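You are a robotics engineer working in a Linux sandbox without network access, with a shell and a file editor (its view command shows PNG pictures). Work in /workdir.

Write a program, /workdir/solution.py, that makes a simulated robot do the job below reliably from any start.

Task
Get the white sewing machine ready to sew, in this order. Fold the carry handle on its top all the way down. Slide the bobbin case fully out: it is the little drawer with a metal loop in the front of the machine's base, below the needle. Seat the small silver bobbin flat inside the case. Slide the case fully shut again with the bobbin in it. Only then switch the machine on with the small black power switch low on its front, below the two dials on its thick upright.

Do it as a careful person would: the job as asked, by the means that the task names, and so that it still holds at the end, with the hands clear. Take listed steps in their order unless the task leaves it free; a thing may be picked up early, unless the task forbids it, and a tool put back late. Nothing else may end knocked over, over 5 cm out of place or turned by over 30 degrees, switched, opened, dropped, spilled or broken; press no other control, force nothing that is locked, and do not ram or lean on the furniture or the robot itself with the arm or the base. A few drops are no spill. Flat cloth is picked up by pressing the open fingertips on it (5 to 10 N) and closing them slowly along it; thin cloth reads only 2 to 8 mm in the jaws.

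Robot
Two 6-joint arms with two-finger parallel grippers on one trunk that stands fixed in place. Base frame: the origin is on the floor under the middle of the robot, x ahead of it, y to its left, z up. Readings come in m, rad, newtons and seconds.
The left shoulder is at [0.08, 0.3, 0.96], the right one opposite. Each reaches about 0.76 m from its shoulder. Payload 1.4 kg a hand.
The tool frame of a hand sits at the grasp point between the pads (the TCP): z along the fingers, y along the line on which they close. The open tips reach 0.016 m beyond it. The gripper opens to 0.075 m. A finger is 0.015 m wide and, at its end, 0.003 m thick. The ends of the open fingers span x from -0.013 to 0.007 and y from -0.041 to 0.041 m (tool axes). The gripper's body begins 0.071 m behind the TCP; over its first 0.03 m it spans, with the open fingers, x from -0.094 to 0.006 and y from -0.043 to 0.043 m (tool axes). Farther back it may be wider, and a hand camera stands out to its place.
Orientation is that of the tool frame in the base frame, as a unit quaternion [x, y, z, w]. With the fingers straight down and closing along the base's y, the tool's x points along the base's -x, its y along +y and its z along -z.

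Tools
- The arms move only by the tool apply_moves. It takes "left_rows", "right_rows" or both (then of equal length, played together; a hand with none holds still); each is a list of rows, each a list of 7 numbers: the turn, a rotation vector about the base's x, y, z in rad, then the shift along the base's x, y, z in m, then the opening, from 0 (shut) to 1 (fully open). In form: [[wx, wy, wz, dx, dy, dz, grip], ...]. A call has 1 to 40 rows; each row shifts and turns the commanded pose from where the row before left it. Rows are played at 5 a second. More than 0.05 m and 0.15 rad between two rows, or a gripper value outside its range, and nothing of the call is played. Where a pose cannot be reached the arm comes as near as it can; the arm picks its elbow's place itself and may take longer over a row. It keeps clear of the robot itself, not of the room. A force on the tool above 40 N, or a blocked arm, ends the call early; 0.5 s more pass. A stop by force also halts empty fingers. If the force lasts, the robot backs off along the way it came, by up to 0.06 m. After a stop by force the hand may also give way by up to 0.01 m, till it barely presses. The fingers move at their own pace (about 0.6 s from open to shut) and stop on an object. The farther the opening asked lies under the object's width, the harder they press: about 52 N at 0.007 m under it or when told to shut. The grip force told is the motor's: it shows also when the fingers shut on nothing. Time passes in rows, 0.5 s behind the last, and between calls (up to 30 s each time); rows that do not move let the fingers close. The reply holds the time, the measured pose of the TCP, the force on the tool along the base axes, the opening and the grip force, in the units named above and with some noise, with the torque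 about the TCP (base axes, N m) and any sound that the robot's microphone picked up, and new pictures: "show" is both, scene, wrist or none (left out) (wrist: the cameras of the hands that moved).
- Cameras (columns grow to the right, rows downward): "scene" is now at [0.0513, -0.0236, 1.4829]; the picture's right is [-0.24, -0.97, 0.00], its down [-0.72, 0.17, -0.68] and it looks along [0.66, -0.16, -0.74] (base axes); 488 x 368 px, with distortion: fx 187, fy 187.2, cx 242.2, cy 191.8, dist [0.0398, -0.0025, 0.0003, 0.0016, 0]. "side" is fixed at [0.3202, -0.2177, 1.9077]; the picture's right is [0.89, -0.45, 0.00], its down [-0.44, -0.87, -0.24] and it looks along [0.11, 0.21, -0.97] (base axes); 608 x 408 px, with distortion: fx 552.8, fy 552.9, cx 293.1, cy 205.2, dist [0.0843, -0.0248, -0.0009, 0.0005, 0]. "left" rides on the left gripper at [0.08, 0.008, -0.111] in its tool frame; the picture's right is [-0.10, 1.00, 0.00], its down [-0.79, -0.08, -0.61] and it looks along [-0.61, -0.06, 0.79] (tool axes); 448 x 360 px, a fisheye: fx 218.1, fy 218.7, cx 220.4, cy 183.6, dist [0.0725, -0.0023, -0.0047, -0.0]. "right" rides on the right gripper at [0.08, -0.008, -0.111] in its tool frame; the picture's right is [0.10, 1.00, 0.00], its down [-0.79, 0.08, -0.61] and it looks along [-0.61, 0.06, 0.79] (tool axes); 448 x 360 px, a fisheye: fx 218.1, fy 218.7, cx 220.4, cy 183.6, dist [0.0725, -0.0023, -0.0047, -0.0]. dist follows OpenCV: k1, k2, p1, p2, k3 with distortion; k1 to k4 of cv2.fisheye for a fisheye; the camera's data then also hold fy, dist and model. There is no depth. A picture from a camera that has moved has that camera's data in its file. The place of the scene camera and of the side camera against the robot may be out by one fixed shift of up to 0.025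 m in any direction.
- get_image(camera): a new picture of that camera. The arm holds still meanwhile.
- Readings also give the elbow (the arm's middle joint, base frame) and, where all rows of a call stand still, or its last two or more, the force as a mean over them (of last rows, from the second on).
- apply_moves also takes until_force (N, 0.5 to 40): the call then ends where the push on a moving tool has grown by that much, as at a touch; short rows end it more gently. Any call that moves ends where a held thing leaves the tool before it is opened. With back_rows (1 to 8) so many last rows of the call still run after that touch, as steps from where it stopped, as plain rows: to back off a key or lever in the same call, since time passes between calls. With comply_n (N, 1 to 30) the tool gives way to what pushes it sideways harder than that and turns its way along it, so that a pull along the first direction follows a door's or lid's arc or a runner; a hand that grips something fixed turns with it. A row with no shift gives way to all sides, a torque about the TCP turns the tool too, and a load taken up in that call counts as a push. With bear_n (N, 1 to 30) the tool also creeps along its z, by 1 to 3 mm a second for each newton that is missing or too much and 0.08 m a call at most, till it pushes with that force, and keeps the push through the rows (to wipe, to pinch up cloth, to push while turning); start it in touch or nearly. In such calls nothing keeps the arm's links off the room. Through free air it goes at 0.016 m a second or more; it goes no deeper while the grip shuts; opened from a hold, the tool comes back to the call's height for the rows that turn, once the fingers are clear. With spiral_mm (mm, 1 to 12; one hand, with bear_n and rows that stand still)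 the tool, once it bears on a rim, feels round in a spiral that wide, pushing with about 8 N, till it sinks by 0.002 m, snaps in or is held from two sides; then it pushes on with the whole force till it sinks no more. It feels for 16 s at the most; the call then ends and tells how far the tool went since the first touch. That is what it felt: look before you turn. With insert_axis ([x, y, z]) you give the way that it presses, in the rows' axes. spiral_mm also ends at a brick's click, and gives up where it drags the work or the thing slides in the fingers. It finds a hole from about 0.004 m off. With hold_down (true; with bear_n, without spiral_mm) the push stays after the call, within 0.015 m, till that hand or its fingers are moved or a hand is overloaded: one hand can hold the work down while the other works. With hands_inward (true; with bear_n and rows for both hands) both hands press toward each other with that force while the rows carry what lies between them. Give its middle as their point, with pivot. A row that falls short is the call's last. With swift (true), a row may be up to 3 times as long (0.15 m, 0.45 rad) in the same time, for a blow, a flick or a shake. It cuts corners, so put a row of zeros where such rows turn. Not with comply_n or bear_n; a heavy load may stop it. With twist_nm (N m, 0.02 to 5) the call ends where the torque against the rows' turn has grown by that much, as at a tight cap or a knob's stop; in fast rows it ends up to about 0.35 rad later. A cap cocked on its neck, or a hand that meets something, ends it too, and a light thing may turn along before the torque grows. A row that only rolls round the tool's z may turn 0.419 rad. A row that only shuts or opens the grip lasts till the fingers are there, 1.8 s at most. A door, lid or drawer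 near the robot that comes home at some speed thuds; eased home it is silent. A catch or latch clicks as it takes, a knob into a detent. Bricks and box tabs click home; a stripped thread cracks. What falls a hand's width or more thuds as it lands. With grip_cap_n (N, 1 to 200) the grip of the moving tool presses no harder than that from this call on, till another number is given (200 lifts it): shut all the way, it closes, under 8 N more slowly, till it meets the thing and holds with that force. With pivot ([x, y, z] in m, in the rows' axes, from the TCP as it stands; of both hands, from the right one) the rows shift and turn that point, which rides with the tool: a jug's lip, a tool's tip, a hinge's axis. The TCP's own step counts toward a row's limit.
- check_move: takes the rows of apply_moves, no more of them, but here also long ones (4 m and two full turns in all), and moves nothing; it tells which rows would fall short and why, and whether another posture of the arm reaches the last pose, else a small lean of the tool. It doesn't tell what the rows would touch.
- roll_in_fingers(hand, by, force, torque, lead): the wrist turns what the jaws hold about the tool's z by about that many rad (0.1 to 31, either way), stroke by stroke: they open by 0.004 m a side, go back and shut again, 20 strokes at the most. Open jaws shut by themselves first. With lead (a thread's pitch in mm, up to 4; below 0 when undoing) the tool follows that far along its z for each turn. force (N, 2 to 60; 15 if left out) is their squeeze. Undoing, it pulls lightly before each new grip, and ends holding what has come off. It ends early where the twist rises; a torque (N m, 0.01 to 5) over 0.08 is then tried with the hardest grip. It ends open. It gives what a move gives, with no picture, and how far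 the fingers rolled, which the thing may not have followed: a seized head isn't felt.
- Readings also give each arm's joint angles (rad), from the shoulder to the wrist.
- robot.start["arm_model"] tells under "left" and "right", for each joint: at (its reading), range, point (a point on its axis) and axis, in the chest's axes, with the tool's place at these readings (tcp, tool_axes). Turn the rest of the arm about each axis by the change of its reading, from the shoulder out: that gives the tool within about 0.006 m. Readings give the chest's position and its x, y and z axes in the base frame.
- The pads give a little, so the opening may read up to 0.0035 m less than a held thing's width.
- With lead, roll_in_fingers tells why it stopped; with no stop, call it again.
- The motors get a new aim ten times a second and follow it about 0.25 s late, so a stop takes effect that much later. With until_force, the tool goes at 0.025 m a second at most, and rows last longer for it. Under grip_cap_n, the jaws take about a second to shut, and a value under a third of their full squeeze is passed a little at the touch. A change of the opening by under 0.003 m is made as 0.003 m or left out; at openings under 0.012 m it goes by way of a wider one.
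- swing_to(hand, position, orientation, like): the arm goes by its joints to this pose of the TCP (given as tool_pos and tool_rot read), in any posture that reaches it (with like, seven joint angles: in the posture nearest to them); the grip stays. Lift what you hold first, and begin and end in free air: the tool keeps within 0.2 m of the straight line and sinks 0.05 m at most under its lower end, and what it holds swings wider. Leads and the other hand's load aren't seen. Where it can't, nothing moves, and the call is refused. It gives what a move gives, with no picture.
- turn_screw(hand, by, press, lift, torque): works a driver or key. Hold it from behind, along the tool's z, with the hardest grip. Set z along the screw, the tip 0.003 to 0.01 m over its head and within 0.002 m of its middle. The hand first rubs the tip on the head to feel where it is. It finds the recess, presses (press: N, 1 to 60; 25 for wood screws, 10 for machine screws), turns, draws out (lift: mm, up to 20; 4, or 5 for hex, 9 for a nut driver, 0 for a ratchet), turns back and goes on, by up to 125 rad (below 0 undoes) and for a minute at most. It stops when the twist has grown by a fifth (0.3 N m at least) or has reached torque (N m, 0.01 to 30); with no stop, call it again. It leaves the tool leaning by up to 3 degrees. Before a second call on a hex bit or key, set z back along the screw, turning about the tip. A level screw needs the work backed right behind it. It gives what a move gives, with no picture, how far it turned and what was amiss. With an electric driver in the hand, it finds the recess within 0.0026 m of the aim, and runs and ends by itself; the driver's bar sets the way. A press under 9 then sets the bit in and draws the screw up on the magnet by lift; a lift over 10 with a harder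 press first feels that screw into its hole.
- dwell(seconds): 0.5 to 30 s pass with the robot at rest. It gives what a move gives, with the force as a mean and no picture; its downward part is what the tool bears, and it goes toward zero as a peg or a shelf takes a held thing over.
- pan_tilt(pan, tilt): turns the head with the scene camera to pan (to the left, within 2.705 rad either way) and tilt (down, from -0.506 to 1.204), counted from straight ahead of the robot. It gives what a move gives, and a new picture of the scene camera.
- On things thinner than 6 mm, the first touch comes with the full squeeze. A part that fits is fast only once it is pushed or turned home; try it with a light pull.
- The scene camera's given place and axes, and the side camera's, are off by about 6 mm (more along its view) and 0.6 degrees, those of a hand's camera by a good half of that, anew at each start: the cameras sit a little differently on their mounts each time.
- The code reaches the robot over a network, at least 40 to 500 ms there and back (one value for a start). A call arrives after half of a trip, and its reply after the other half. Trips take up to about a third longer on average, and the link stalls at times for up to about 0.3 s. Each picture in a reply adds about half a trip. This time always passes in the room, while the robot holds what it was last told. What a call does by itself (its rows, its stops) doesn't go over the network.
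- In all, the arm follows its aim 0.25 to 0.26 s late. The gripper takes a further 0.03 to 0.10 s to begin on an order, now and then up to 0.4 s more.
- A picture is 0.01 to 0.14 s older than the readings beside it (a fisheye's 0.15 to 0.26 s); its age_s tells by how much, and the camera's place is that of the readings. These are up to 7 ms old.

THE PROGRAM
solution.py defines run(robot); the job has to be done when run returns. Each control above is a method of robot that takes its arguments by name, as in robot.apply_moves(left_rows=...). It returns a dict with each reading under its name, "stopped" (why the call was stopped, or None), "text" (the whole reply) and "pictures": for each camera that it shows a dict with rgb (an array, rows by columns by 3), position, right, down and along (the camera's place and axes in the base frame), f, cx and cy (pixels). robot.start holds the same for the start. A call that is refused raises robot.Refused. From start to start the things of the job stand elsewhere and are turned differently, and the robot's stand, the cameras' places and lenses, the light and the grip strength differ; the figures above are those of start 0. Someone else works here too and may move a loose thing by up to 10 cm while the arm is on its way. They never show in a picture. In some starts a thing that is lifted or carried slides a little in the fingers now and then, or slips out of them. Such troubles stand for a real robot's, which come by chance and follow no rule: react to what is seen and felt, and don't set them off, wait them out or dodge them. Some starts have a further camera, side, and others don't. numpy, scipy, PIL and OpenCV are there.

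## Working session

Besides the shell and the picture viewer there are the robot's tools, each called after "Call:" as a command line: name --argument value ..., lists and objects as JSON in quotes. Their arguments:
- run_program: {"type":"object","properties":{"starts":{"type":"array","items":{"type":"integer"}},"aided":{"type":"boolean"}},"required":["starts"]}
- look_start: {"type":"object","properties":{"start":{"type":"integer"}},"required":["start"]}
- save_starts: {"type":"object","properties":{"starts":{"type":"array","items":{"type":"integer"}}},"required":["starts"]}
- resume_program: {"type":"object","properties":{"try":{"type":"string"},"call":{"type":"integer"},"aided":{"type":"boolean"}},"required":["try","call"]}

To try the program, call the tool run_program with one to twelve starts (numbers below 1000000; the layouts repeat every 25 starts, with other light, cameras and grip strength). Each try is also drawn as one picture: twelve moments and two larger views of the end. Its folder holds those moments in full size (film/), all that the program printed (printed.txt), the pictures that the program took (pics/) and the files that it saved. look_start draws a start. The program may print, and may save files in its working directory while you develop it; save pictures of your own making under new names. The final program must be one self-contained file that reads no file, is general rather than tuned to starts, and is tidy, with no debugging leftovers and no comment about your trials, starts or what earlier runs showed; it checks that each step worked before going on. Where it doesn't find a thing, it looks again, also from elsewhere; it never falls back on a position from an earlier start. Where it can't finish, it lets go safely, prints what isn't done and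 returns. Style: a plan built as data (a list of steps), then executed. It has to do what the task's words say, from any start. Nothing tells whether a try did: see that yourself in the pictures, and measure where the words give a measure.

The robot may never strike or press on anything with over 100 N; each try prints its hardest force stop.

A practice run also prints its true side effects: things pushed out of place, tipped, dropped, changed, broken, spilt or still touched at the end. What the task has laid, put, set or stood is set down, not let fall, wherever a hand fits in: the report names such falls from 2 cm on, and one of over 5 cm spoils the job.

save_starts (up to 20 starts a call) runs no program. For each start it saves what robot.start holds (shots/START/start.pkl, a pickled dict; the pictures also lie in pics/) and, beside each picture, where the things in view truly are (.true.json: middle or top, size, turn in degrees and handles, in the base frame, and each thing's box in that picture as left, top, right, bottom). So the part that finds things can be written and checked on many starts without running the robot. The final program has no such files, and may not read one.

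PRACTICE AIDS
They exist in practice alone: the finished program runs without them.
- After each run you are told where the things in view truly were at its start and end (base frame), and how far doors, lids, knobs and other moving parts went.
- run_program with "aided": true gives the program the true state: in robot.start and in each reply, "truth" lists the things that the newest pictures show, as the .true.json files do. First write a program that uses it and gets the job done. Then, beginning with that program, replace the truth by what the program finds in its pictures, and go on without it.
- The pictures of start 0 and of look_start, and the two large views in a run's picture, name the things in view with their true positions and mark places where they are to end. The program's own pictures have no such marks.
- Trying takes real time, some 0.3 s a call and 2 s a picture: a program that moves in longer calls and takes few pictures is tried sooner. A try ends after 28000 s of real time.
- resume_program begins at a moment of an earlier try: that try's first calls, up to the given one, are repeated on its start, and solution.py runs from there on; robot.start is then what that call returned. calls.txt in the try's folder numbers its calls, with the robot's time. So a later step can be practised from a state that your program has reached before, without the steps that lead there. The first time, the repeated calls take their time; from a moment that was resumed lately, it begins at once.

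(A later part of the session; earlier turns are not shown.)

```bash
cd /workdir && cat src/40_steps.py src/50_plan.py
```

```text
# ---------------------------------------------------------------- the steps

POSTS = {"left": Pose(aim(0, 15, lean=5), vec(-0.26, -0.14, 0.14)),
         "right": Pose(aim(85, 38), vec(0.03, -0.28, 0.14))}
WAYS_OUT = {"left": vec(-0.01, 0, 0.04), "right": vec(0, -0.04, 0.02)}
SEARCH_PLACES = [vec(x, y, 0) for x, y in ((-0.3, -0.08), (-0.42, -0.03), (-0.2, -0.15), (-0.08, -0.17),
                                           (-0.3, 0.08), (-0.48, 0.08))]
SEATINGS = [aim(0, pitch, lean=10) for pitch in (25, 30, 20, 35, 15)]
LOOP_OPENING, KNOB_OPENING, PICK_OPENING, CASE_OPENING = 0.02, 0.024, 0.036, 0.027
HOLD = vec(-0.001, 0, 0.011)      # where the pads take the bobbin, in the tool frame
PINCH = vec(-0.003, 0, 0.007)     # where they take the loop and the switch
FORCE_STEP, MOST_FORCE = 1.0, 18.0


def tool_at(rot, tool_point, place):
    return Pose(rot, place - rot @ tool_point)


def go_to_post(hand):
    post = POSTS[hand.name]
    hand.travel(post, post.shifted(0.04 * Z), post.shifted(0.03 * X - 0.03 * Y))


def back_off(hand):
    """Stops pressing and lifts the fingers clear of what they were at."""
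    here = hand.pose()
    hand.move(here, speed=0.05)
    hand.move(here.shifted(WAYS_OUT[hand.name]), speed=0.06)


def slide_to_stop(hand, way, measure, slant=np.zeros(3)):
    """Slides what the fingers pinch along a way to its stop, with the least force that moves it.

    measure() tells how far it still has to go. The push may slant, which eases the arm's joints."""
    to_go, moved, force = measure(), 0.0, 2.0
    end = hand.pose().shifted(to_go * way)
    while True:
        easing_home = to_go < 0.016 and moved > 0.003
        pose = end if easing_home else end.shifted(dot(hand.pose().pos - end.pos, way) * way)
        hand.press(pose, force * (way + slant), PINCH, speed=0.003 if easing_home else 0.04)
        before, to_go = to_go, measure()
        moved = before - to_go
        if to_go < 0.0012 and moved < 0.0006:
            hand.move(end, speed=0.05)
            return
        if hand.opening() < 0.002:
            raise Failed("the fingers have lost their hold")
        force += FORCE_STEP * (moved < 0.003) - 0.5 * FORCE_STEP * (moved > 0.007)
        if force > MOST_FORCE:
            raise Failed("it does not give")


# -- taking bearings

def find_bearings(cell):
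    for change in ((0, 0), (0.2, -0.1), (-0.3, 0.1), (0.5, 0.1)):
        left, down = np.add(cell.robot.start["head pan, tilt"], change).tolist()
        view = View(cell.robot.pan_tilt(pan=left, tilt=down)["pictures"]["scene"])
        machine = find_machine(view)
        if machine:
            break
    else:
        raise Failed("the sewing machine is not in sight")
    left, right = cell.left, cell.right
    for hand in (left, right):
        view.cover((view.pose.inverse() @ hand.reading()).apply(hand_points(hand.opening())), margin=8)
        hand.forget()
        hand.anchor()
    cell.machine, cell.specks = machine, grey_specks(view, machine.inverse() @ view.pose)
    left.fit_mount()
    go_to_post(right)
    right.fit_mount()
    right.look()
    cell.machine = cell.machine.shifted(-cell.machine.rot @ right.shift_error)
    right.shift_error = np.zeros(3)


# -- the carry handle

def facing_handle(hand, distance, height):
    bar = handle_bar(0)
    heading = hand.heading_to(bar)
    return Pose(aim(heading, 72), bar + turn(np.radians(heading) * Z) @ vec(-distance, 0, height))


def fold_handle(cell):
    """Lays the shut fingers on the bar and draws it forward and down to its stop."""
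    hand = cell.right
    hand.set_opening(0)
    hand.travel(facing_handle(hand, 0.21, -0.03))
    hand.look()
    rot = hand.travel(facing_handle(hand, 0.16, 0.0)).rot
    hand.glance()

    def on_bar(angle):
        return tool_at(rot, vec(0.006, 0, -0.004), handle_bar(angle) + HANDLE_TUBE * Z)

    above = on_bar(0).shifted(0.014 * Z)
    hand.move(facing_handle(hand, 0.1, 0.03), above)
    hand.guide(above, tolerance=0.003)
    for angle in np.linspace(0, HANDLE_DOWN, 9):
        hand.press(on_bar(angle), -2.8 * Z - 1.2 * np.cos(angle) * Y)
    hand.press(on_bar(HANDLE_DOWN), -4 * Z)
    back_off(hand)


def handle_is_down(cell):
    hand, angles = cell.right, np.arccos(np.linspace(1, 0, 41))
    for distance, height in ((0.21, -0.03), (0.17, -0.005), (0.24, 0.0)):
        hand.travel(facing_handle(hand, distance, height))
        angle = read_part(hand.look(), handle_edges, angles)
        if angle is not None:
            return angle > HANDLE_DOWN - np.radians(6)
    raise Failed("the carry handle cannot be made out")


# -- the bobbin case

def read_case(cell):
    for _ in range(2):
        out = read_part(cell.left.look(), case_edges, np.arange(-0.003, CASE_TRAVEL + 0.0035, 0.0005))
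        if out is not None:
            cell.case_out = float(np.clip(out, 0, CASE_TRAVEL))
            return cell.case_out
    raise Failed("the bobbin case cannot be made out")


def loop_pose(out):
    return tool_at(aim(0, 30, lean=15), PINCH, LOOP - out * Y)


def go_near_case(cell):
    hand = cell.left
    if norm(hand.pose().pos - LOOP) > 0.13:
        go_to_post(hand)
        hand.look()
    hand.travel(loop_pose(0.02).shifted(vec(-0.03, -0.01, 0.055)))


def slide_case(cell, goal):
    """Takes the case by its loop and slides it to one of its stops."""
    hand, way = cell.left, -Y if goal else Y

    def to_go():
        cell.case_out = None
        return abs(goal - read_case(cell))

    hand.set_opening(LOOP_OPENING)
    go_near_case(cell)
    above = loop_pose(read_case(cell)).shifted(vec(0, -0.007, 0.026))
    hand.move(above)
    hand.look()
    hand.guide(above, tolerance=0.002)
    hand.guide(loop_pose(read_case(cell)))
    hand.set_opening(0)
    slide_to_stop(hand, way, to_go)
    hand.set_opening(LOOP_OPENING)
    back_off(hand)


def open_case(cell):
    slide_case(cell, CASE_TRAVEL)


def shut_case(cell):
    slide_case(cell, 0.0)


def case_is_out(cell):
    return read_case(cell) > CASE_TRAVEL - 0.0012


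def case_is_shut(cell):
    return read_case(cell) < 0.0012


# -- the bobbin

def lookouts(hand, place):
    """Poses clear of the machine from which the hand's camera sees a place on the table."""
    radial = hand.heading_to(place)
    poses = [Pose(aim(radial + heading, pitch), vec(*place[:2], height)) for height in (0.11, 0.16)
             for heading, pitch in ((0, 20), (0, 5), (45, 10), (-45, 10), (0, -15))]
    return [pose for pose in poses if clearance(pose, hand.opening()) > 0.02]


def find_bobbin(cell):
    """Looks from where the hand is, then over the likely places, then all round."""
    hand, likely = cell.left, [cell.bobbin.middle] if cell.bobbin else cell.specks
    places = likely + sorted(SEARCH_PLACES, key=lambda place: norm(place - (likely or SEARCH_PLACES)[0]))
    bobbin = spot_bobbin(hand.glance())
    for place in places:
        if not bobbin and hand.try_travel(*lookouts(hand, place)):
            bobbin = spot_bobbin(hand.glance())
    if not bobbin:
        raise Failed("the bobbin is not in sight")
    cell.bobbin = bobbin


def seated(bobbin):
    return in_case(bobbin.middle) and tilt(bobbin.axis) < 12


def holds_bobbin(cell):
    return cell.held is not None and cell.left.grip == 0 and cell.left.opening() > 0.008


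def seating_in_reach(hand, choices):
    """The first of the orientations in which the hand gets to the open case with room to spare."""
    for rot in choices:
        pose = tool_at(rot, HOLD, SEAT + 0.015 * X)
        if hand.can_reach(pose.shifted(0.04 * Z), pose):
            return rot
    raise Failed("the hand cannot get at the bobbin case")


def handiest_pose(hand, place, cost):
    """The cheapest pose with the pads at a place on the table that is clear and in reach."""
    radial = hand.heading_to(place)
    toward_robot = 0.012 * unit((hand.chest().pos - place) * (1, 1, 0))
    choices = [(aim(radial + heading, pitch, lean=lean), abs(heading) + abs(pitch - 24) + 3 * abs(lean))
               for heading, pitch, lean in itertools.product(range(-90, 91, 15), range(-25, 36, 10), (0, 12, -12))]
    for rot, _ in sorted(choices, key=lambda choice: cost(choice[0]) + choice[1]):
        pose = tool_at(rot, HOLD, place)
        if (all(clearance(pose.shifted(height * Z), PICK_OPENING) > 0.01 for height in (0, 0.03, 0.06, 0.1))
                and hand.can_reach(pose.shifted(0.1 * Z), pose, pose.shifted(toward_robot - 0.012 * Z))):
            return pose
    raise Failed("the hand cannot get at that place on the table")


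def grasp_for(hand, bobbin):
    """An orientation that takes the bobbin across its flanges and lets it be laid flat."""
    if in_case(bobbin.middle):
        return seating_in_reach(hand, SEATINGS)
    axis = Z if tilt(bobbin.axis) < 20 else bobbin.axis

    def cost(rot):
        return 2 * min(tilt(seating @ rot.T @ axis) for seating in SEATINGS) + 400 * abs(rot[:, 1] @ axis)

    return handiest_pose(hand, bobbin.middle, cost).rot


def follow_bobbin(cell):
    """Looks at the bobbin again on the way to it; the robot's own body may hide it by then."""
    sight, before = cell.left.glance(), cell.bobbin
    bobbin = fit_bobbin(sight, before, vec(0.008, 0.008, 0.004), 0.2)
    if bobbin.likeness > 0.82:
        cell.bobbin = bobbin
    elif shows_table(sight, before.middle):
        raise Failed("the bobbin is no longer where it was")


def pick_bobbin(cell):
    hand, cased = cell.left, in_case(cell.bobbin.middle)
    hand.set_opening(CASE_OPENING if cased else PICK_OPENING)
    rot = grasp_for(hand, cell.bobbin)

    def over_bobbin(height):
        return tool_at(rot, HOLD, cell.bobbin.middle + height * Z)

    hand.travel(over_bobbin(0.09), over_bobbin(0.06))
    follow_bobbin(cell)
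    for height in (0.05, 0.024):
        hand.move(over_bobbin(height))
        hand.guide(over_bobbin(height), tolerance=0.003)
        follow_bobbin(cell)
    hand.touch_down(over_bobbin(0.001))
    hand.set_opening(0, force=25)
    cell.held = Bobbin(HOLD, hand.pose().rot.T @ cell.bobbin.axis)
    hand.move(hand.pose().shifted((0.03 if cased else 0.02) * Z), speed=0.04)


def check_hold(cell):
    """Looks how the bobbin sits in the fingers by now; they hide too much of it to tell its distance."""
    hand = cell.left
    if not holds_bobbin(cell):
        raise Failed("the bobbin is not in the fingers")
    sight = hand.glance()
    before, eye = cell.held.carried(hand.pose()), sight.camera.pos
    seen = fit_bobbin(sight, before, vec(0.003, 0.003, 0.004), 0.3)
    if seen.likeness > 0.8:
        middle = eye + norm(before.middle - eye) * unit(seen.middle - eye)
        cell.held = Bobbin(middle, seen.axis).carried(hand.pose().inverse())
    return sight


def resting_pose(cell, rot, place):
    """The pose in which the held bobbin rests on a place."""
    return tool_at(rot, cell.held.middle, place + cell.held.carried(Pose(rot, place)).stature() * Z)


def release_bobbin(cell, pose, opening):
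    hand = cell.left
    hand.touch_down(pose)
    hand.set_opening(opening)
    cell.bobbin, cell.held = cell.held.carried(hand.pose()), None
    hand.guide(pose.shifted(vec(0, -0.004, 0.032)), tolerance=0.005)


def put_bobbin_down(cell):
    """Lays the held bobbin on the table beside the machine, as flat as the hand can."""
    hand, place, axis = cell.left, vec(-0.36, -0.02, 0), cell.held.axis
    rot = handiest_pose(hand, place + BOBBIN_RADIUS * Z, lambda rot: 5 * tilt(rot @ axis)).rot
    pose = resting_pose(cell, rot, place)
    hand.travel(pose.shifted(0.03 * Z))
    release_bobbin(cell, pose, PICK_OPENING)


def seat_bobbin(cell):
    hand = cell.left
    if not holds_bobbin(cell):
        find_bobbin(cell)
        if seated(cell.bobbin):
            return
        pick_bobbin(cell)
    check_hold(cell)
    rot = seating_in_reach(hand, sorted(SEATINGS, key=lambda rot: tilt(rot @ cell.held.axis) // 5))
    if tilt(rot @ cell.held.axis) > 36:
        put_bobbin_down(cell)
        raise Failed("the bobbin has to be taken anew to lie flat")

    def by_seat(*shift):
        return resting_pose(cell, rot, SEAT).shifted(vec(*shift))

    if hand.pose().pos[2] < SEAT[2] + 0.025:
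        hand.try_travel(by_seat(-0.065, -0.022, -0.012), by_seat(-0.055, -0.015, 0.0))
    hand.travel(by_seat(-0.05, -0.01, 0.022), by_seat(-0.04, -0.005, 0.04))
    for shift in ((-0.04, -0.004, 0.022), (0, -0.003, 0.02)):
        hand.look()
        hand.guide(by_seat(*shift), tolerance=0.003)
    if not check_hold(cell).placed:
        hand.look()
    release_bobbin(cell, by_seat(0, 0, 0), CASE_OPENING)


def bobbin_is_seated(cell):
    go_near_case(cell)
    find_bobbin(cell)
    return seated(cell.bobbin)


# -- the power switch

def read_switch(cell):
    hand = cell.right
    for heading, pitch in ((65, 55), (80, 60), (55, 65)):
        hand.travel(Pose(aim(heading, pitch, -85), vec(0.125, -0.135, 0.13)))
        slid = read_part(hand.look(), knob_edges, np.arange(-0.002, SWITCH_TRAVEL + 0.0025, 0.0005))
        if slid is not None:
            return float(np.clip(slid, 0, SWITCH_TRAVEL))
    raise Failed("the power switch cannot be made out")


def switch_on(cell):
    """Takes the switch by its top and bottom and slides it along its slot."""
    hand = cell.right
    hand.set_opening(KNOB_OPENING)
    slid = read_switch(cell)
    if slid > SWITCHED_ON:
        return
    grasp = tool_at(aim(70, 80, -90), PINCH, KNOB + vec(slid, -0.0005, 0))
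    ready, clear = grasp.shifted(-0.02 * Y), grasp.shifted(-0.04 * Y)
    hand.travel(clear)
    hand.look()
    hand.guide(ready, tolerance=0.002)
    hand.look()
    hand.guide(grasp)
    hand.set_opening(0)
    hand.look()
    end = hand.pose().pos[0] + SWITCH_TRAVEL - slid

    def to_go():
        hand.look()
        return end - hand.pose().pos[0]

    slide_to_stop(hand, X, to_go, slant=0.3 * Y)
    hand.set_opening(KNOB_OPENING)
    hand.move(clear.shifted((SWITCH_TRAVEL - slid) * X), speed=0.06)


def switch_is_on(cell):
    return read_switch(cell) > SWITCHED_ON


# -- getting clear

def withdraw_left(cell):
    go_to_post(cell.left)


def withdraw_right(cell):
    go_to_post(cell.right)


def recover(cell):
    """After trouble: stops pressing, lets go of the machine and lifts the fingers off the work."""
    for hand in (cell.left, cell.right):
        if hand.command is None:
            continue
        hand.anchor()
        hand.last_placed = None
        if not holds_bobbin(cell):
            cell.held = None
        if hand.grip == 0 and hand.opening() > 0.002 and not (hand is cell.left and cell.held):
            hand.set_opening(hand.opening() + 0.012)
        if clearance(hand.pose(), hand.opening()) < 0.012 or hand.pose().pos[2] < 0.05:
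            back_off(hand)


def free_hands(cell):
    if holds_bobbin(cell):
        put_bobbin_down(cell)


# ---------------------------------------------------------------- the plan

class Step(NamedTuple):
    goal: str
    act: Callable
    check: Callable = lambda cell: True
    tries: int = 3


PLAN = [
    Step("find the sewing machine", find_bearings),
    Step("fold the carry handle down", fold_handle, handle_is_down),
    Step("take the right hand off the handle", withdraw_right),
    Step("slide the bobbin case out", open_case, case_is_out),
    Step("seat the bobbin in the case", seat_bobbin, bobbin_is_seated, tries=8),
    Step("slide the bobbin case shut", shut_case, case_is_shut),
    Step("take the left hand off the case", withdraw_left),
    Step("switch the machine on", switch_on, switch_is_on),
    Step("take the right hand off the switch", withdraw_right),
]

RETREAT = [
    Step("lay the bobbin down", free_hands),
    Step("take the left hand away", withdraw_left, tries=1),
    Step("take the right hand away", withdraw_right, tries=1),
]


def attempt(cell, step):
    try:
        step.act(cell)
        if step.check(cell):
            return True
        print(f"The check after '{step.goal}' failed.")
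    except (Failed, cell.robot.Refused) as trouble:
        print(f"Trouble with '{step.goal}': {trouble}")
    return False


def carry_out(cell, step):
    for _ in range(step.tries):
        if attempt(cell, step):
            return True
        attempt(cell, Step("get clear", recover))
    return False


def run(robot):
    cell = Cell(robot)
    for index, step in enumerate(PLAN):
        if not carry_out(cell, step):
            for way_out in RETREAT if cell.machine else []:
                carry_out(cell, way_out)
            print("Not done: " + "; ".join(step.goal for step in PLAN[index:]) + ".")
            return
    print("The sewing machine is ready to sew.")
```

```bash
cd /workdir && cat src/10_geometry.py src/30_hand.py
```

```text
import itertools
from typing import Callable, NamedTuple

import cv2
import numpy as np
from scipy.optimize import least_squares
from scipy.spatial.transform import Rotation

X, Y, Z = np.eye(3)


# ---------------------------------------------------------------- geometry

def vec(*values):
    return np.array(values, float)


def norm(v):
    return np.linalg.norm(v, axis=-1)


def unit(v):
    return v / np.maximum(np.linalg.norm(v, axis=-1, keepdims=True), 1e-12)


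def dot(a, b):
    return np.sum(a * b, axis=-1)


def tilt(axis):
    """Degrees between an axis and the upright."""
    return np.degrees(np.arccos(min(abs(axis[2]), 1.0)))


def turn(rotvec):
    return Rotation.from_rotvec(rotvec).as_matrix()


def turn_between(start, end):
    return Rotation.from_matrix(end @ start.T).as_rotvec()


class Pose(NamedTuple):
    rot: np.ndarray
    pos: np.ndarray

    def __matmul__(self, other):
        return Pose(self.rot @ other.rot, self.rot @ other.pos + self.pos)

    def inverse(self):
        return Pose(self.rot.T, -self.rot.T @ self.pos)

    def apply(self, points):
        return points @ self.rot.T + self.pos

    def shifted(self, shift):
        return Pose(self.rot, self.pos + shift)

    def nudged(self, twist, about):
        """Turned by twist[:3] about a point, then shifted by twist[3:]."""
        rot = turn(twist[:3])
        return Pose(rot @ self.rot, rot @ (self.pos - about) + about + twist[3:])

    def twist_to(self, other):
        return np.r_[turn_between(self.rot, other.rot), other.pos - self.pos]

    def toward(self, other, share):
        return self.nudged(share * self.twist_to(other), self.pos)


ORIGIN = Pose(np.eye(3), np.zeros(3))


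def aim(heading, pitch, roll=0.0, lean=0.0):
    """Tool orientation, in degrees: fingers pitched from straight down toward
    the heading, rolled about themselves and leant over about the heading."""
    heading, pitch, roll, lean = np.radians([heading, pitch, roll, lean])
    down = np.diag([-1.0, 1.0, -1.0])
    return turn(heading * Z) @ turn(lean * X) @ turn(-pitch * Y) @ down @ turn(roll * Z)


# ---------------------------------------------------------------- the robot

JOINT_STIFFNESS = vec(80, 80, 80, 10, 10, 10)         # N m per rad
JOINT_FRICTION = vec(0.35, 1.0, 0.6, 0.1, 0.1, 0.06)  # N m
DETOURS = [vec(0, 0, 0)] + [size * way for size in (0.025, 0.05, 0.08, 0.12) for way in (-Y, -X, Z, -X - Y)]


class Failed(Exception):
    """A step could not be done."""


class Sight(NamedTuple):
    view: View
    camera: Pose
    placed: bool


class Hand:
    """One arm. Poses are those of the TCP in the machine's frame, as its camera
    has shown them to be; the readings only carry them from look to look."""

    def __init__(self, cell, name):
        self.cell, self.robot, self.name = cell, cell.robot, name
        self.grip = min(self.opening() / FULL_OPENING, 1.0)
        self.mount = self.reading().inverse() @ View(self.robot.start["pictures"][name]).pose
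        self.command = None
        self.forget()

    def forget(self):
        self.turn_error, self.shift_error, self.last_placed = np.eye(3), np.zeros(3), None

    def reads(self, what):
        return self.cell.state[f"{self.name}_{what}"]

    def reading(self):
        return Pose(Rotation.from_quat(self.reads("tool_rot")).as_matrix(), vec(*self.reads("tool_pos")))

    def opening(self):
        return self.reads("width")

    def true_pose(self, reading):
        read = self.cell.machine.inverse() @ reading
        return Pose(self.turn_error @ read.rot, read.pos + self.shift_error)

    def read_pose(self, pose):
        return self.cell.machine @ Pose(self.turn_error.T @ pose.rot, pose.pos - self.shift_error)

    def pose(self):
        return self.true_pose(self.reading())

    def aimed(self):
        return self.true_pose(self.command)

    def chest(self):
        state = self.cell.state
        return self.cell.machine.inverse() @ Pose(np.array(state["chest axes"]).T, vec(*state["chest position"]))

    def joints(self, change):
        """Axes and points of the joints and the TCP's pose by the arm's model, after a change of the joints."""
        model = self.robot.start["arm_model"][self.name]
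        moving = np.any(model["axis"], axis=1)
        angles = np.subtract(self.reads("joint angles"), model["at"])[moving] + change
        link, axes, points = self.chest(), [], []
        for axis, point, angle in zip(np.array(model["axis"])[moving], np.array(model["point"])[moving], angles):
            axes.append(link.rot @ axis)
            points.append(link.apply(point))
            link = link @ ORIGIN.nudged(np.r_[axis * angle, 0, 0, 0], point)
        return np.array(axes), np.array(points), link @ ORIGIN.shifted(model["tcp"])

    def heading_to(self, point):
        """The heading in degrees from the shoulder to a point."""
        x, y, _ = point - self.joints(0)[1][0]
        return np.degrees(np.arctan2(y, x))

    def jacobian(self, change=0):
        """The TCP's turn and shift for a turn of each joint."""
        axes, points, tool = self.joints(change)
        return np.vstack([axes.T, np.cross(axes, tool.pos - points).T])

    def pose_after(self, change):
        here = self.pose()
        return here.nudged(self.joints(0)[2].twist_to(self.joints(change)[2]), here.pos)

    def change_for(self, pose):
        """The change of the joints that brings the hand to a pose nearby."""
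        change = np.zeros(len(JOINT_STIFFNESS))
        for _ in range(3):
            change += np.linalg.lstsq(self.jacobian(change), self.pose_after(change).twist_to(pose), rcond=0.01)[0]
        return change

    def force(self):
        """What the fingers push with, from how far the soft joints trail their command."""
        torque = JOINT_STIFFNESS * self.change_for(self.aimed())
        return np.linalg.lstsq((self.jacobian()[3:] / JOINT_FRICTION).T, torque / JOINT_FRICTION, rcond=None)[0]

    # -- moving

    def anchor(self):
        """Makes the place where the arm stands its command."""
        self.command = self.reading()
        self.cell.state = self.robot.swing_to(hand=self.name, position=self.reads("tool_pos"),
                                              orientation=self.reads("tool_rot"), like=self.reads("joint angles"))

    def steps(self, poses):
        stops = [self.command, *map(self.read_pose, poses)]
        return [start.twist_to(end) for start, end in zip(stops, stops[1:])]

    def listed(self, rows):
        return {self.name + "_rows": [[*map(float, row), self.grip] for row in rows]}

    def can_reach(self, *poses):
        reply = self.robot.check_move(**self.listed(self.steps(poses)))
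        return not any("would fall short" in key for key in reply)

    def play(self, rows, **options):
        for first in range(0, len(rows), 40):
            part = rows[first:first + 40]
            self.cell.state = state = self.robot.apply_moves(**self.listed(part), **options)
            if state["stopped"] or any("out of reach" in key for key in state):
                self.anchor()
                raise Failed(f"the {self.name} hand was stopped: {state['stopped'] or 'out of reach'}")
            for row in part:
                self.command = self.command.nudged(row, self.command.pos)

    def move(self, *poses, speed=0.15):
        rows = []
        for step in self.steps(poses):
            count = int(max(1, np.ceil(norm(step[3:]) * 5 / speed), np.ceil(norm(step[:3]) / 0.12)))
            rows += [step / count] * count
        self.play(rows)

    def route(self, target):
        """Poses that lead to the target clear of the machine and the robot, or None."""
        start, opening = self.pose(), self.opening()
        margin = min(0.025, clearance(start, opening), clearance(target, opening)) - 0.002
        for detour in DETOURS:
            stops = [start, *(start.toward(target, share).shifted(detour) for share in (0.25, 0.75)), target]
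            if all(clearance(a.toward(b, share), opening) > margin
                   for a, b in zip(stops, stops[1:]) for share in np.linspace(1, 0, 6, endpoint=False)):
                if self.can_reach(*stops[1:]):
                    return stops[1:]
        return None

    def try_travel(self, *targets):
        """Goes through free air to the first of the targets that it can get to, if any."""
        for target in targets:
            route = self.route(target)
            if route:
                self.move(*route)
                return target
        return None

    def travel(self, *targets):
        target = self.try_travel(*targets)
        if not target:
            raise Failed(f"the {self.name} hand has no clear way")
        return target

    def guide(self, target, tolerance=0.0015, limit=7.0):
        """Leads the soft joints along a straight line, by what they still fall
        short of it, till the hand is there or presses on something."""
        back = self.pose().pos - target.pos
        count = int(np.ceil(norm(back) / 0.01))
        for left in [*np.linspace(1, 0, count + 1)[1:], 0, 0, 0]:
            miss = self.pose().twist_to(target.shifted(left * back))
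            arrived = not left and norm(miss[3:]) < tolerance and norm(miss[:3]) < 0.03
            if arrived or dot(self.force(), unit(miss[3:])) > limit:
                return
            self.move(self.aimed().nudged(miss, self.aimed().pos), speed=0.05)

    def touch_down(self, target):
        """Lowers the hand onto a pose till it is felt to rest, which may be a little higher or lower."""
        stalled = 0.0
        while True:
            miss = self.pose().twist_to(target)
            height = -miss[5]
            if height < -0.01 or stalled > (0.005 if height < 0.008 else 0.02):
                return
            step = np.clip(height - 0.006, 0.004, 0.008)
            self.move(self.aimed().nudged(np.r_[0.7 * miss[:5], -step], self.aimed().pos), speed=0.04)
            sunk = height + target.pos[2] - self.pose().pos[2]
            stalled = stalled + step - sunk if sunk < 0.6 * step else 0.0

    def press(self, pose, force, at=np.zeros(3), speed=0.05):
        """Commands what makes the hand, at this pose, push with this force at a point of the tool."""
        change = self.change_for(pose)
        torque = self.jacobian(change).T @ np.r_[np.cross(pose.rot @ at, force), force]
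        self.move(self.pose_after(change + torque / JOINT_STIFFNESS), speed=speed)

    def set_opening(self, width, force=200):
        self.grip = float(np.clip(width / FULL_OPENING, 0, 1))
        self.play([np.zeros(6)] * 2, grip_cap_n=force)

    # -- looking

    def picture(self):
        return View(self.robot.get_image(camera=self.name)["pictures"][self.name])

    def fit_mount(self):
        """Finds how the camera sits on the hand, from the open fingers' outline."""
        view, model = self.picture(), finger_model(self.opening())
        fit = best_fit(fit_camera(view, model, self.mount, [0.004] * 3 + [0.003] * 3, self.mount.pos, start=start)
                       for start in spread_starts(0, 0.004))
        if fit.share > 0.6:
            self.mount = fit.camera
        return fit.share > 0.6

    def leeway(self):
        """How far the pose may have drifted since the last look: turn and shift."""
        if self.last_placed is None:
            return 0.05, 0.018
        angle, distance = norm(self.last_placed.twist_to(self.reading()).reshape(2, 3))
        return min(0.018 + 0.02 * angle + 0.08 * distance, 0.05), min(0.004 + 0.02 * distance, 0.009)

    def glance(self):
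        """Takes a picture and corrects the hand's pose by the machine, if that shows in it."""
        view = self.picture()
        for hull in hand_hulls(self.opening()):
            view.cover(self.mount.inverse().apply(hull))
        tool, model, leeway = self.pose(), machine_model(self.cell.case_out), self.leeway()
        fit = best_fit(fit_camera(view, model, tool @ self.mount, np.repeat(leeway, 3), tool.pos, start=start)
                       for start in spread_starts(*leeway))
        placed = fit.share > 0.48 and fit.support > 30
        if placed:
            seen, read = fit.camera @ self.mount.inverse(), self.cell.machine.inverse() @ self.reading()
            self.turn_error, self.shift_error = seen.rot @ read.rot.T, seen.pos - read.pos
            self.last_placed = self.reading()
        return Sight(view, self.pose() @ self.mount, placed)

    def look(self):
        for _ in range(2):
            sight = self.glance()
            if sight.placed:
                return sight
        raise Failed(f"the {self.name} camera does not see the machine where it should be")


class Cell:
    """The robot and what it knows of its work."""

    def __init__(self, robot):
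        self.robot, self.state = robot, robot.start
        self.machine = None    # its pose in the base frame
        self.case_out = None   # how far the bobbin case was last seen to be out
        self.specks = []       # places on the table where the head saw something like the bobbin
        self.bobbin = None     # where it last lay, in the machine's frame
        self.held = None       # how it sits in the left hand, in the tool frame
        self.left, self.right = Hand(self, "left"), Hand(self, "right")
```

```bash
cd /workdir && cat dev/pl.sh; cat dev/dbg.py; W=170 dev/pl.sh 015_start48 | sed -n '/== switch the/,$p' | head -120
```

```text
#!/bin/bash
# compact log view: pl.sh run_startN
sed -E 's/\[ +/[/g; s/ +\]/]/g; s/\.([] ])/\1/g; s/-0([] ])/0\1/g; s/  +/ /g' /workdir/runs/$1/printed.txt | grep -v '^\.\.\.' | cut -c1-${W:-165}

import pickle, time, traceback
np.set_printoptions(precision=4,suppress=True,linewidth=200)
LOG=[]; SIGHTS=[]; CELL=[]
class Rec:
    def __init__(s,r): s.r=r; s.start=r.start; s.Refused=r.Refused; LOG.append(('start',r.start))
    def __getattr__(s,n):
        f=getattr(s.r,n)
        def g(**k):
            r=f(**k); LOG.append(((n,k),r))
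            if r.get('heard'): print('      HEARD',r['heard'])
            if r.get('stopped'): print('      STOPPED',r['stopped'])
            for key in r:
                if 'out of reach' in key: print('      ',n,key,str(r[key])[:130])
                if 'fall short' in key: print('   short',str(r[key]).split(':')[1][:40] if ':' in str(r[key]) else '')
            return r
        return g
def truth(name=None):
    for _,r in LOG[::-1]:
        T={t['name']:t for t in r.get('truth') or []}
        if name in T: return T[name]
def now(n):
    t=truth(n); return t and t['now']
def true_frame():
    m=truth('sewing machine'); return Pose(turn(np.radians(m['yaw'])*Z),vec(*m['centre'][:2],0.77))
def true_bobbin(): return true_frame().inverse().apply(vec(*truth('bobbin')['centre']))
def facts():
    if not truth('sewing machine'): return ''
    m=truth('sewing machine')
    return f"| H{now('sewing machine carry handle')} C{now('bobbin case')} P{now('sewing machine power')} B{(true_bobbin()*1000).round() if truth('bobbin') else ''}{truth('bobbin')['tilt'] if truth('bobbin') else ''} M{m['centre'][:2]}{m['yaw']}"
def mm(v): return (np.asarray(v)*1000).round(1)
def show(h,tag,target=None):
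    p=h.pose(); s=f"{len(LOG):3d} {tag:9s}{h.name[0]} at{mm(p.pos)}"
    if target is not None: s+=f" miss{mm(p.pos-target.pos)}{np.degrees(turn_between(target.rot,p.rot)).round(1)}"
    print(' '.join(f"{s} F{h.force().round(1)} w{h.opening()} {facts()}".split()))
def wrap(name,after):
    f=getattr(Hand,name)
    def g(h,*a,**k):
        r=f(h,*a,**k); after(h,a,k,r); return r
    setattr(Hand,name,g)
wrap('guide',lambda h,a,k,r: show(h,'guide',a[0]))
wrap('try_travel',lambda h,a,k,r: show(h,'travel',r))
wrap('touch_down',lambda h,a,k,r: show(h,'touch',a[0]))
wrap('press',lambda h,a,k,r: show(h,f'press{norm(a[1]):.1f}',a[0]))
wrap('set_opening',lambda h,a,k,r: show(h,'open'))
_best=best_fit; LAST=[None]
def best_fit(fits):
    LAST[0]=_best(fits); return LAST[0]
wrap('fit_mount',lambda h,a,k,r: print('   mount',h.name,round(LAST[0].share,2)))
_glance=Hand.glance
def glance(h):
    p=h.pose(); s=_glance(h); q=h.pose(); f=LAST[0]
    SIGHTS.append(dict(k=len(LOG),hand=h.name,camera=tuple(s.camera),tool=tuple(q),mount=tuple(h.mount),w=h.opening(),placed=s.placed,share=f.share,support=f.support,case=h.cell.case_out))
    print(' '.join(f"{len(LOG):3d} look {f.share:.2f} {f.support:.0f} d{mm(q.pos-p.pos)}{np.degrees(turn_between(p.rot,q.rot)).round(1)} now{mm(q.pos)} {'' if s.placed else 'UNPLACED'}".split())); return s
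Hand.glance=glance
_read=read_part
def read_part(sight,edges,positions):
    r=_read(sight,edges,positions); print('   read',edges.__name__,None if r is None else round(float(np.degrees(r) if 'handle' in edges.__name__ else r*1000),1)); return r
def bob(b): return 'None' if b is None else f"{mm(b.middle)} tilt {tilt(b.axis):.0f} like {b.likeness:.2f}"
_spot=spot_bobbin; _fitb=fit_bobbin; QUIET=[0]
def spot_bobbin(sight):
    QUIET[0]=1; r=_spot(sight); QUIET[0]=0; print('   spot',bob(r),facts()); return r
def fit_bobbin(*a):
    r=_fitb(*a)
    if not QUIET[0]: print('   fit',bob(r),'from',mm(a[1].middle),facts())
    return r
_carry=carry_out
def carry_out(cell,step):
    print('==',step.goal,cell.state['time_s']); return _carry(cell,step)
_run=run
def run(robot):
    t=time.time()
    try: _run(Rec(robot))
    except Exception: traceback.print_exc(file=__import__('sys').stdout)
    finally:
        pickle.dump(LOG,open('log.pkl','wb')); pickle.dump(SIGHTS,open('sights.pkl','wb')); print('real',round(time.time()-t),'sim',LOG[-1][1].get('time_s'),facts()); print('\n'*3+'.'*2600)
== switch the machine on 167.2
190 open r at[28.6 -279 139.8] F[0 -0.1 0] w0.0239 | H85.0 C0.0 P0.0 B[-136 -57 39]0 M[0.651, -0.099]-45.0
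192 travel r at[125.9 -137.4 134.1] miss[0.9 -2.4 4.1][0.1 0.3 -0.4] F[2.1 2.5 -1.9] w0.0239 | H85.0 C0.0 P0.0 B[-136 -57 39]0 M[0.651, -0.099]-45.0
193 look 0.88 180 d[3.6 1.1 -1.4][-0.8 -0.4 -1.1] now[129.5 -136.3 132.7]
 read knob_edges 0.0
195 travel r at[153.3 -126.8 97.8] miss[-2.4 -0.8 1.6][-0.6 0.1 -0.2] F[1.4 1.5 -0.1] w0.0239 | H85.0 C0.0 P0.0 B[-136 -57 39]0 M[0.651, -0.099]-45.0
196 look 0.80 153 d[-3.3 0.2 2.3][-0.2 0.2 1.8] now[150 -126.5 100.1]
200 guide r at[156.4 -105.8 97.2] miss[0.7 0.2 1][0 -0.1 -0.3] F[2.2 2.7 -1] w0.0239 | H85.0 C0.0 P0.0 B[-136 -57 39]0 M[0.651, -0.099]-45.0
201 look 0.76 147 d[1.2 -1.6 0.2][0.2 -0.1 0.2] now[157.6 -107.4 97.4]
204 guide r at[155.9 -85.9 96.4] miss[0.2 0.1 0.2][0.1 0.2 0.3] F[5.7 6.8 -2.6] w0.0239 | H85.0 C0.0 P0.0 B[-136 -57 39]0 M[0.651, -0.099]-45.0
205 open r at[155.9 -85.7 96.6] F[4.9 5.9 -2.2] w0.0125 | H85.0 C0.0 P0.0 B[-136 -57 39]0 M[0.651, -0.099]-45.0
206 look 0.76 142 d[-0.3 0.1 0][0.1 0.2 -0.5] now[155.6 -85.7 96.6]
207 look 0.76 142 d[0.1 0 0][0 0 -0.1] now[155.7 -85.7 96.6]
208 press2.1 r at[158.1 -87.8 97.2] miss[2.4 -2.1 0.6][0 -0.2 -0.4] F[2.6 1.7 -0.4] w0.0125 | H85.0 C0.0 P0.0 B[-136 -57 39]0 M[0.651, -0.099]-45.0
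209 look 0.76 142 d[-2.4 2.1 -0.6][0 0.1 0.3] now[155.7 -85.7 96.6]
210 press3.1 r at[156.6 -86.4 96.5] miss[0.9 -0.7 -0.1][0 -0.1 -0.3] F[2.8 0.7 0.1] w0.0125 | H85.0 C0.0 P0.0 B[-136 -57 39]0 M[0.651, -0.099]-45.0
211 look 0.76 142 d[-1 0.7 0.1][0 0 0.2] now[155.6 -85.7 96.6]
212 press4.2 r at[155.9 -85.8 96.7] miss[0.3 -0.2 0.1][0 -0.1 -0.2] F[3.8 1 0] w0.0125 | H85.0 C0.0 P0.0 B[-136 -57 39]0 M[0.651, -0.099]-45.0
213 look 0.76 142 d[-0.2 0.1 -0.1][-0.1 0 0.2] now[155.7 -85.7 96.6]
214 press5.2 r at[156.2 -86.1 96.8] miss[0.5 -0.4 0.2][-0.1 -0.2 0] F[5.6 2.1 -0.2] w0.0125 | H85.0 C0.0 P0.0001 B[-136 -57 39]0 M[0.651, -0.099]-45.0
215 look 0.75 142 d[-0.5 0.4 -0.2][0 0.1 -0.1] now[155.7 -85.7 96.6]
216 press6.3 r at[156.1 -85.8 96.6] miss[0.4 -0.1 0][-0.1 0 -0.2] F[5.5 1.1 0.2] w0.0125 | H85.0 C0.0 P0.0001 B[-136 -57 39]0 M[0.651, -0.099]-45.0
217 look 0.75 142 d[-0.3 0.1 0][0 -0.1 0.1] now[155.8 -85.7 96.6]
218 press7.3 r at[155.8 -85.9 96.6] miss[0.1 -0.2 0][-0.1 -0.3 -0.1] F[7.9 2.9 -0.4] w0.0125 | H85.0 C0.0 P0.0001 B[-136 -57 39]0 M[0.651, -0.099]-45.0
219 look 0.75 142 d[0 0.2 0][0 0.2 -0.1] now[155.8 -85.7 96.6]
220 press8.4 r at[156.2 -85.9 96.7] miss[0.4 -0.2 0.1][0.1 -0.2 -0.2] F[8.3 2.5 -0.2] w0.0125 | H85.0 C0.0 P0.0001 B[-136 -57 39]0 M[0.651, -0.099]-45.0
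221 look 0.75 142 d[-0.3 0.2 -0.1][-0.1 0 0.1] now[155.8 -85.7 96.6]
222 press9.4 r at[156.2 -86.2 96.5] miss[0.3 -0.5 -0.1][0 -0.2 -0.1] F[10 3.5 -0.3] w0.0125 | H85.0 C0.0 P0.0002 B[-136 -57 39]0 M[0.651, -0.099]-45.0
223 look 0.76 143 d[-0.3 0.5 0.1][0 0 0] now[155.9 -85.7 96.5]
224 press10.4r at[156.3 -85.9 96.7] miss[0.4 -0.2 0.2][0 -0.2 -0.2] F[10 2.7 0] w0.0125 | H85.0 C0.0 P0.0002 B[-136 -57 39]0 M[0.651, -0.099]-45.0
225 look 0.75 142 d[-0.3 0.2 -0.2][0 0 0.1] now[156 -85.7 96.6]
226 press11.5r at[156.3 -85.8 96.6] miss[0.4 -0.1 0][-0.1 -0.2 -0.1] F[11.6 3.6 -0.2] w0.0125 | H85.0 C0.0 P0.0004 B[-136 -57 39]0 M[0.651, -0.099]-45.0
227 look 0.75 142 d[-0.3 0.1 0][0 0 0] now[156.1 -85.7 96.6]
228 press12.5r at[157 -85.9 96.7] miss[0.9 -0.3 0.1][-0.1 -0.4 -0.2] F[12.1 3.4 0] w0.0125 | H85.0 C0.0 P0.0008 B[-136 -57 39]0 M[0.651, -0.099]-45.0
229 look 0.77 144 d[-0.5 0.2 -0.1][0 0 0] now[156.5 -85.7 96.6]
230 press13.6r at[157 -85.9 96.9] miss[0.5 -0.2 0.3][0 -0.3 -0.4] F[13 3.5 -0.1] w0.0125 | H85.0 C0.0 P0.001 B[-136 -57 39]0 M[0.651, -0.099]-45.0
231 look 0.77 145 d[-0.3 0.2 -0.3][-0.1 0 0.2] now[156.7 -85.7 96.6]
232 press14.6r at[158.2 -85.7 96.6] miss[1.6 0 0][-0.2 -0.6 -0.4] F[13 2.7 0.3] w0.0125 | H85.0 C0.0 P0.0025 B[-136 -57 39]0 M[0.651, -0.099]-45.0
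233 look 0.76 141 d[-0.3 0.1 0][0.1 0.1 0.4] now[158 -85.6 96.6]
234 press15.7r at[159.7 -85.9 96.8] miss[1.7 -0.2 0.2][0 -0.7 -0.3] F[14.3 3.3 0] w0.0125 | H85.0 C0.0 P0.0042 B[-136 -57 39]0 M[0.651, -0.099]-45.0
235 look 0.73 135 d[-0.2 0.4 -0.2][-0.1 0.1 0.2] now[159.5 -85.5 96.6]
236 press16.7r at[161.9 -86.1 97] miss[2.4 -0.4 0.4][0 -0.9 -0.3] F[15.1 3.4 0.1] w0.0125 | H85.0 C0.0 P0.006 B[-136 -57 39]0 M[0.651, -0.099]-45.0
237 look 0.78 138 d[-0.7 0.6 -0.4][-0.1 0.2 0.1] now[161.1 -85.4 96.6]
238 press17.7r at[162 -85.3 96.3] miss[0.9 0.4 -0.3][-0.2 -0.7 -0.3] F[16.3 3.7 0.2] w0.0125 | H85.0 C0.0 P0.0068 B[-136 -57 39]0 M[0.651, -0.099]-45.0
239 look 0.79 141 d[0 -0.1 0.3][0.1 -0.1 -0.1] now[162 -85.4 96.5]
240 press18.8r at[164.2 -85.7 96.7] miss[2.3 -0.1 0.1][-0.2 -0.9 -0.6] F[16.3 3.1 0.4] w0.0125 | H85.0 C0.0 P0.0092 B[-136 -57 39]0 M[0.651, -0.099]-45.0
241 look 0.82 142 d[0.2 0.2 -0.2][0 -0.1 -0.2] now[164.5 -85.6 96.5]
Trouble with 'switch the machine on': it does not give
244 open r at[161.3 -82.7 94.8] F[-0.3 -1.1 0.3] w0.0243 | H85.0 C0.0 P0.0093 B[-136 -57 39]0 M[0.651, -0.099]-45.0
247 open r at[161.2 -123 104] F[-3.7 -3.9 1.9] w0.0243 | H85.0 C0.0 P0.0093 B[-136 -57 39]0 M[0.651, -0.099]-45.0
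249 travel r at[124.5 -136.1 120] miss[-0.5 -1.1 -10][-0.6 0.6 0.2] F[-3.4 -3.3 3.3] w0.0243 | H85.0 C0.0 P0.0093 B[-136 -57 39]0 M[0.651, -0.099]-45.0
250 look 0.86 165 d[9.3 -2.8 0.3][0.4 -0.9 -2.6] now[133.8 -139 120.3]
 read knob_edges 9.5
252 travel r at[127.2 -135.8 122.3] miss[2.2 -0.8 -7.7][-0.2 0.3 -0.5] F[-3.4 -3.1 3.2] w0.0243 | H85.0 C0.0 P0.0093 B[-136 -57 39]0 M[0.651, -0.099]-45.0
253 look 0.88 172 d[1.7 -2 -1.5][-0.3 0.3 -0.5] now[128.8 -137.8 120.8]
 read knob_edges 9.0
The check after 'switch the machine on' failed.
256 open r at[129.2 -138.5 120.2] F[0 0.2 0] w0.0243 | H85.0 C0.0 P0.0093 B[-136 -57 39]0 M[0.651, -0.099]-45.0
258 travel r at[126.7 -137.2 120.2] miss[1.7 -2.2 -9.8][-0.8 0.7 -0.4] F[-2.7 -2.3 2.9] w0.0243 | H85.0 C0.0 P0.0093 B[-136 -57 39]0 M[0.651, -0.099]-45.0
259 look 0.87 174 d[-0.6 0.9 1.3][0.1 -0.1 0.2] now[126.2 -136.3 121.5]
 read knob_edges 9.0
261 travel r at[163 -128 95.8] miss[-1.7 -2 -0.4][-0.8 0.3 -0.3] F[1.6 1.9 -0.1] w0.0243 | H85.0 C0.0 P0.0093 B[-136 -57 39]0 M[0.651, -0.099]-45.0
262 look 0.84 150 d[-4.3 -0.6 1.2][-0.5 0.3 1.6] now[158.6 -128.6 97]
265 guide r at[165.5 -106.2 98] miss[0.8 -0.2 1.8][-0.1 0 0.2] F[3.9 4.6 -1.5] w0.0243 | H85.0 C0.0 P0.0093 B[-136 -57 39]0 M[0.651, -0.099]-45.0
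266 look 0.82 142 d[1.3 -1.8 1.3][0.4 -0.2 -0.3] now[166.8 -108 99.3]
269 guide r at[164.9 -86.4 96.2] miss[0.1 -0.4 0][0.1 0 0] F[4 5 -1.7] w0.0243 | H85.0 C0.0 P0.0093 B[-136 -57 39]0 M[0.651, -0.099]-45.0
270 open r at[164.7 -86 97] F[3.9 4.8 -1.9] w0.0125 | H85.0 C0.0 P0.0093 B[-136 -57 39]0 M[0.651, -0.099]-45.0
271 look 0.84 144 d[-0.2 0.2 -0.5][-0.1 0.2 -0.1] now[164.5 -85.8 96.5]
272 look 0.85 146 d[0 0 0][0 0 0] now[164.5 -85.8 96.4]
273 press2.1 r at[167.1 -88 97.4] miss[2.6 -2.2 1][0.1 -0.1 -0.3] F[2.8 2 -0.4] w0.0125 | H85.0 C0.0 P0.0093 B[-136 -57 39]0 M[0.651, -0.099]-45.0
274 look 0.84 144 d[-2.5 2.2 -1][-0.1 0.1 0.3] now[164.5 -85.8 96.5]
276 open r at[164.1 -85.6 95.9] F[1.1 1.1 -0.3] w0.0243 | H85.0 C0.0 P0.0093 B[-136 -57 39]0 M[0.651, -0.099]-45.0
279 travel r at[124.9 -137.4 119.2] miss[-0.1 -2.4 -10.8][-0.6 0.7 0.3] F[-3.4 -3.3 3.4] w0.0243 | H85.0 C0.0 P0.0092 B[-136 -57 39]0 M[0.651, -0.099]-45.0
280 look 0.87 169 d[5.5 0.2 -0.9][0.3 -0.3 -1.4] now[130.4 -137.2 118.2]
 read knob_edges 9.0
The check after 'switch the machine on' failed.
== lay the bobbin down 232.9
== take the left hand away 232.9
284 travel l at[-261.5 -138.9 135.6] miss[-1.5 1.1 -4.4][0.3 0.5 -0.3] F[-0.4 -0.4 2.2] w0.0201 | H85.0 C0.0 P0.0092 B[-136 -57 39]0 M[0.651, -0.099]-45.0
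== take the right hand away 234.2
286 travel r at[31.2 -279.5 135.1] miss[1.2 0.5 -4.9][-0.5 0 0.3] F[-0.6 -0.7 1.7] w0.0243 | H85.0 C0.0 P0.0092 B[-136 -57 39]0 M[0.651, -0.099]-45.0
Not done: switch the machine on; take the right hand off the switch.
real 476 sim 237.5 | H85.0 C0.0 P0.0092 B[-136 -57 39]0 M[0.651, -0.099]-45.0
```

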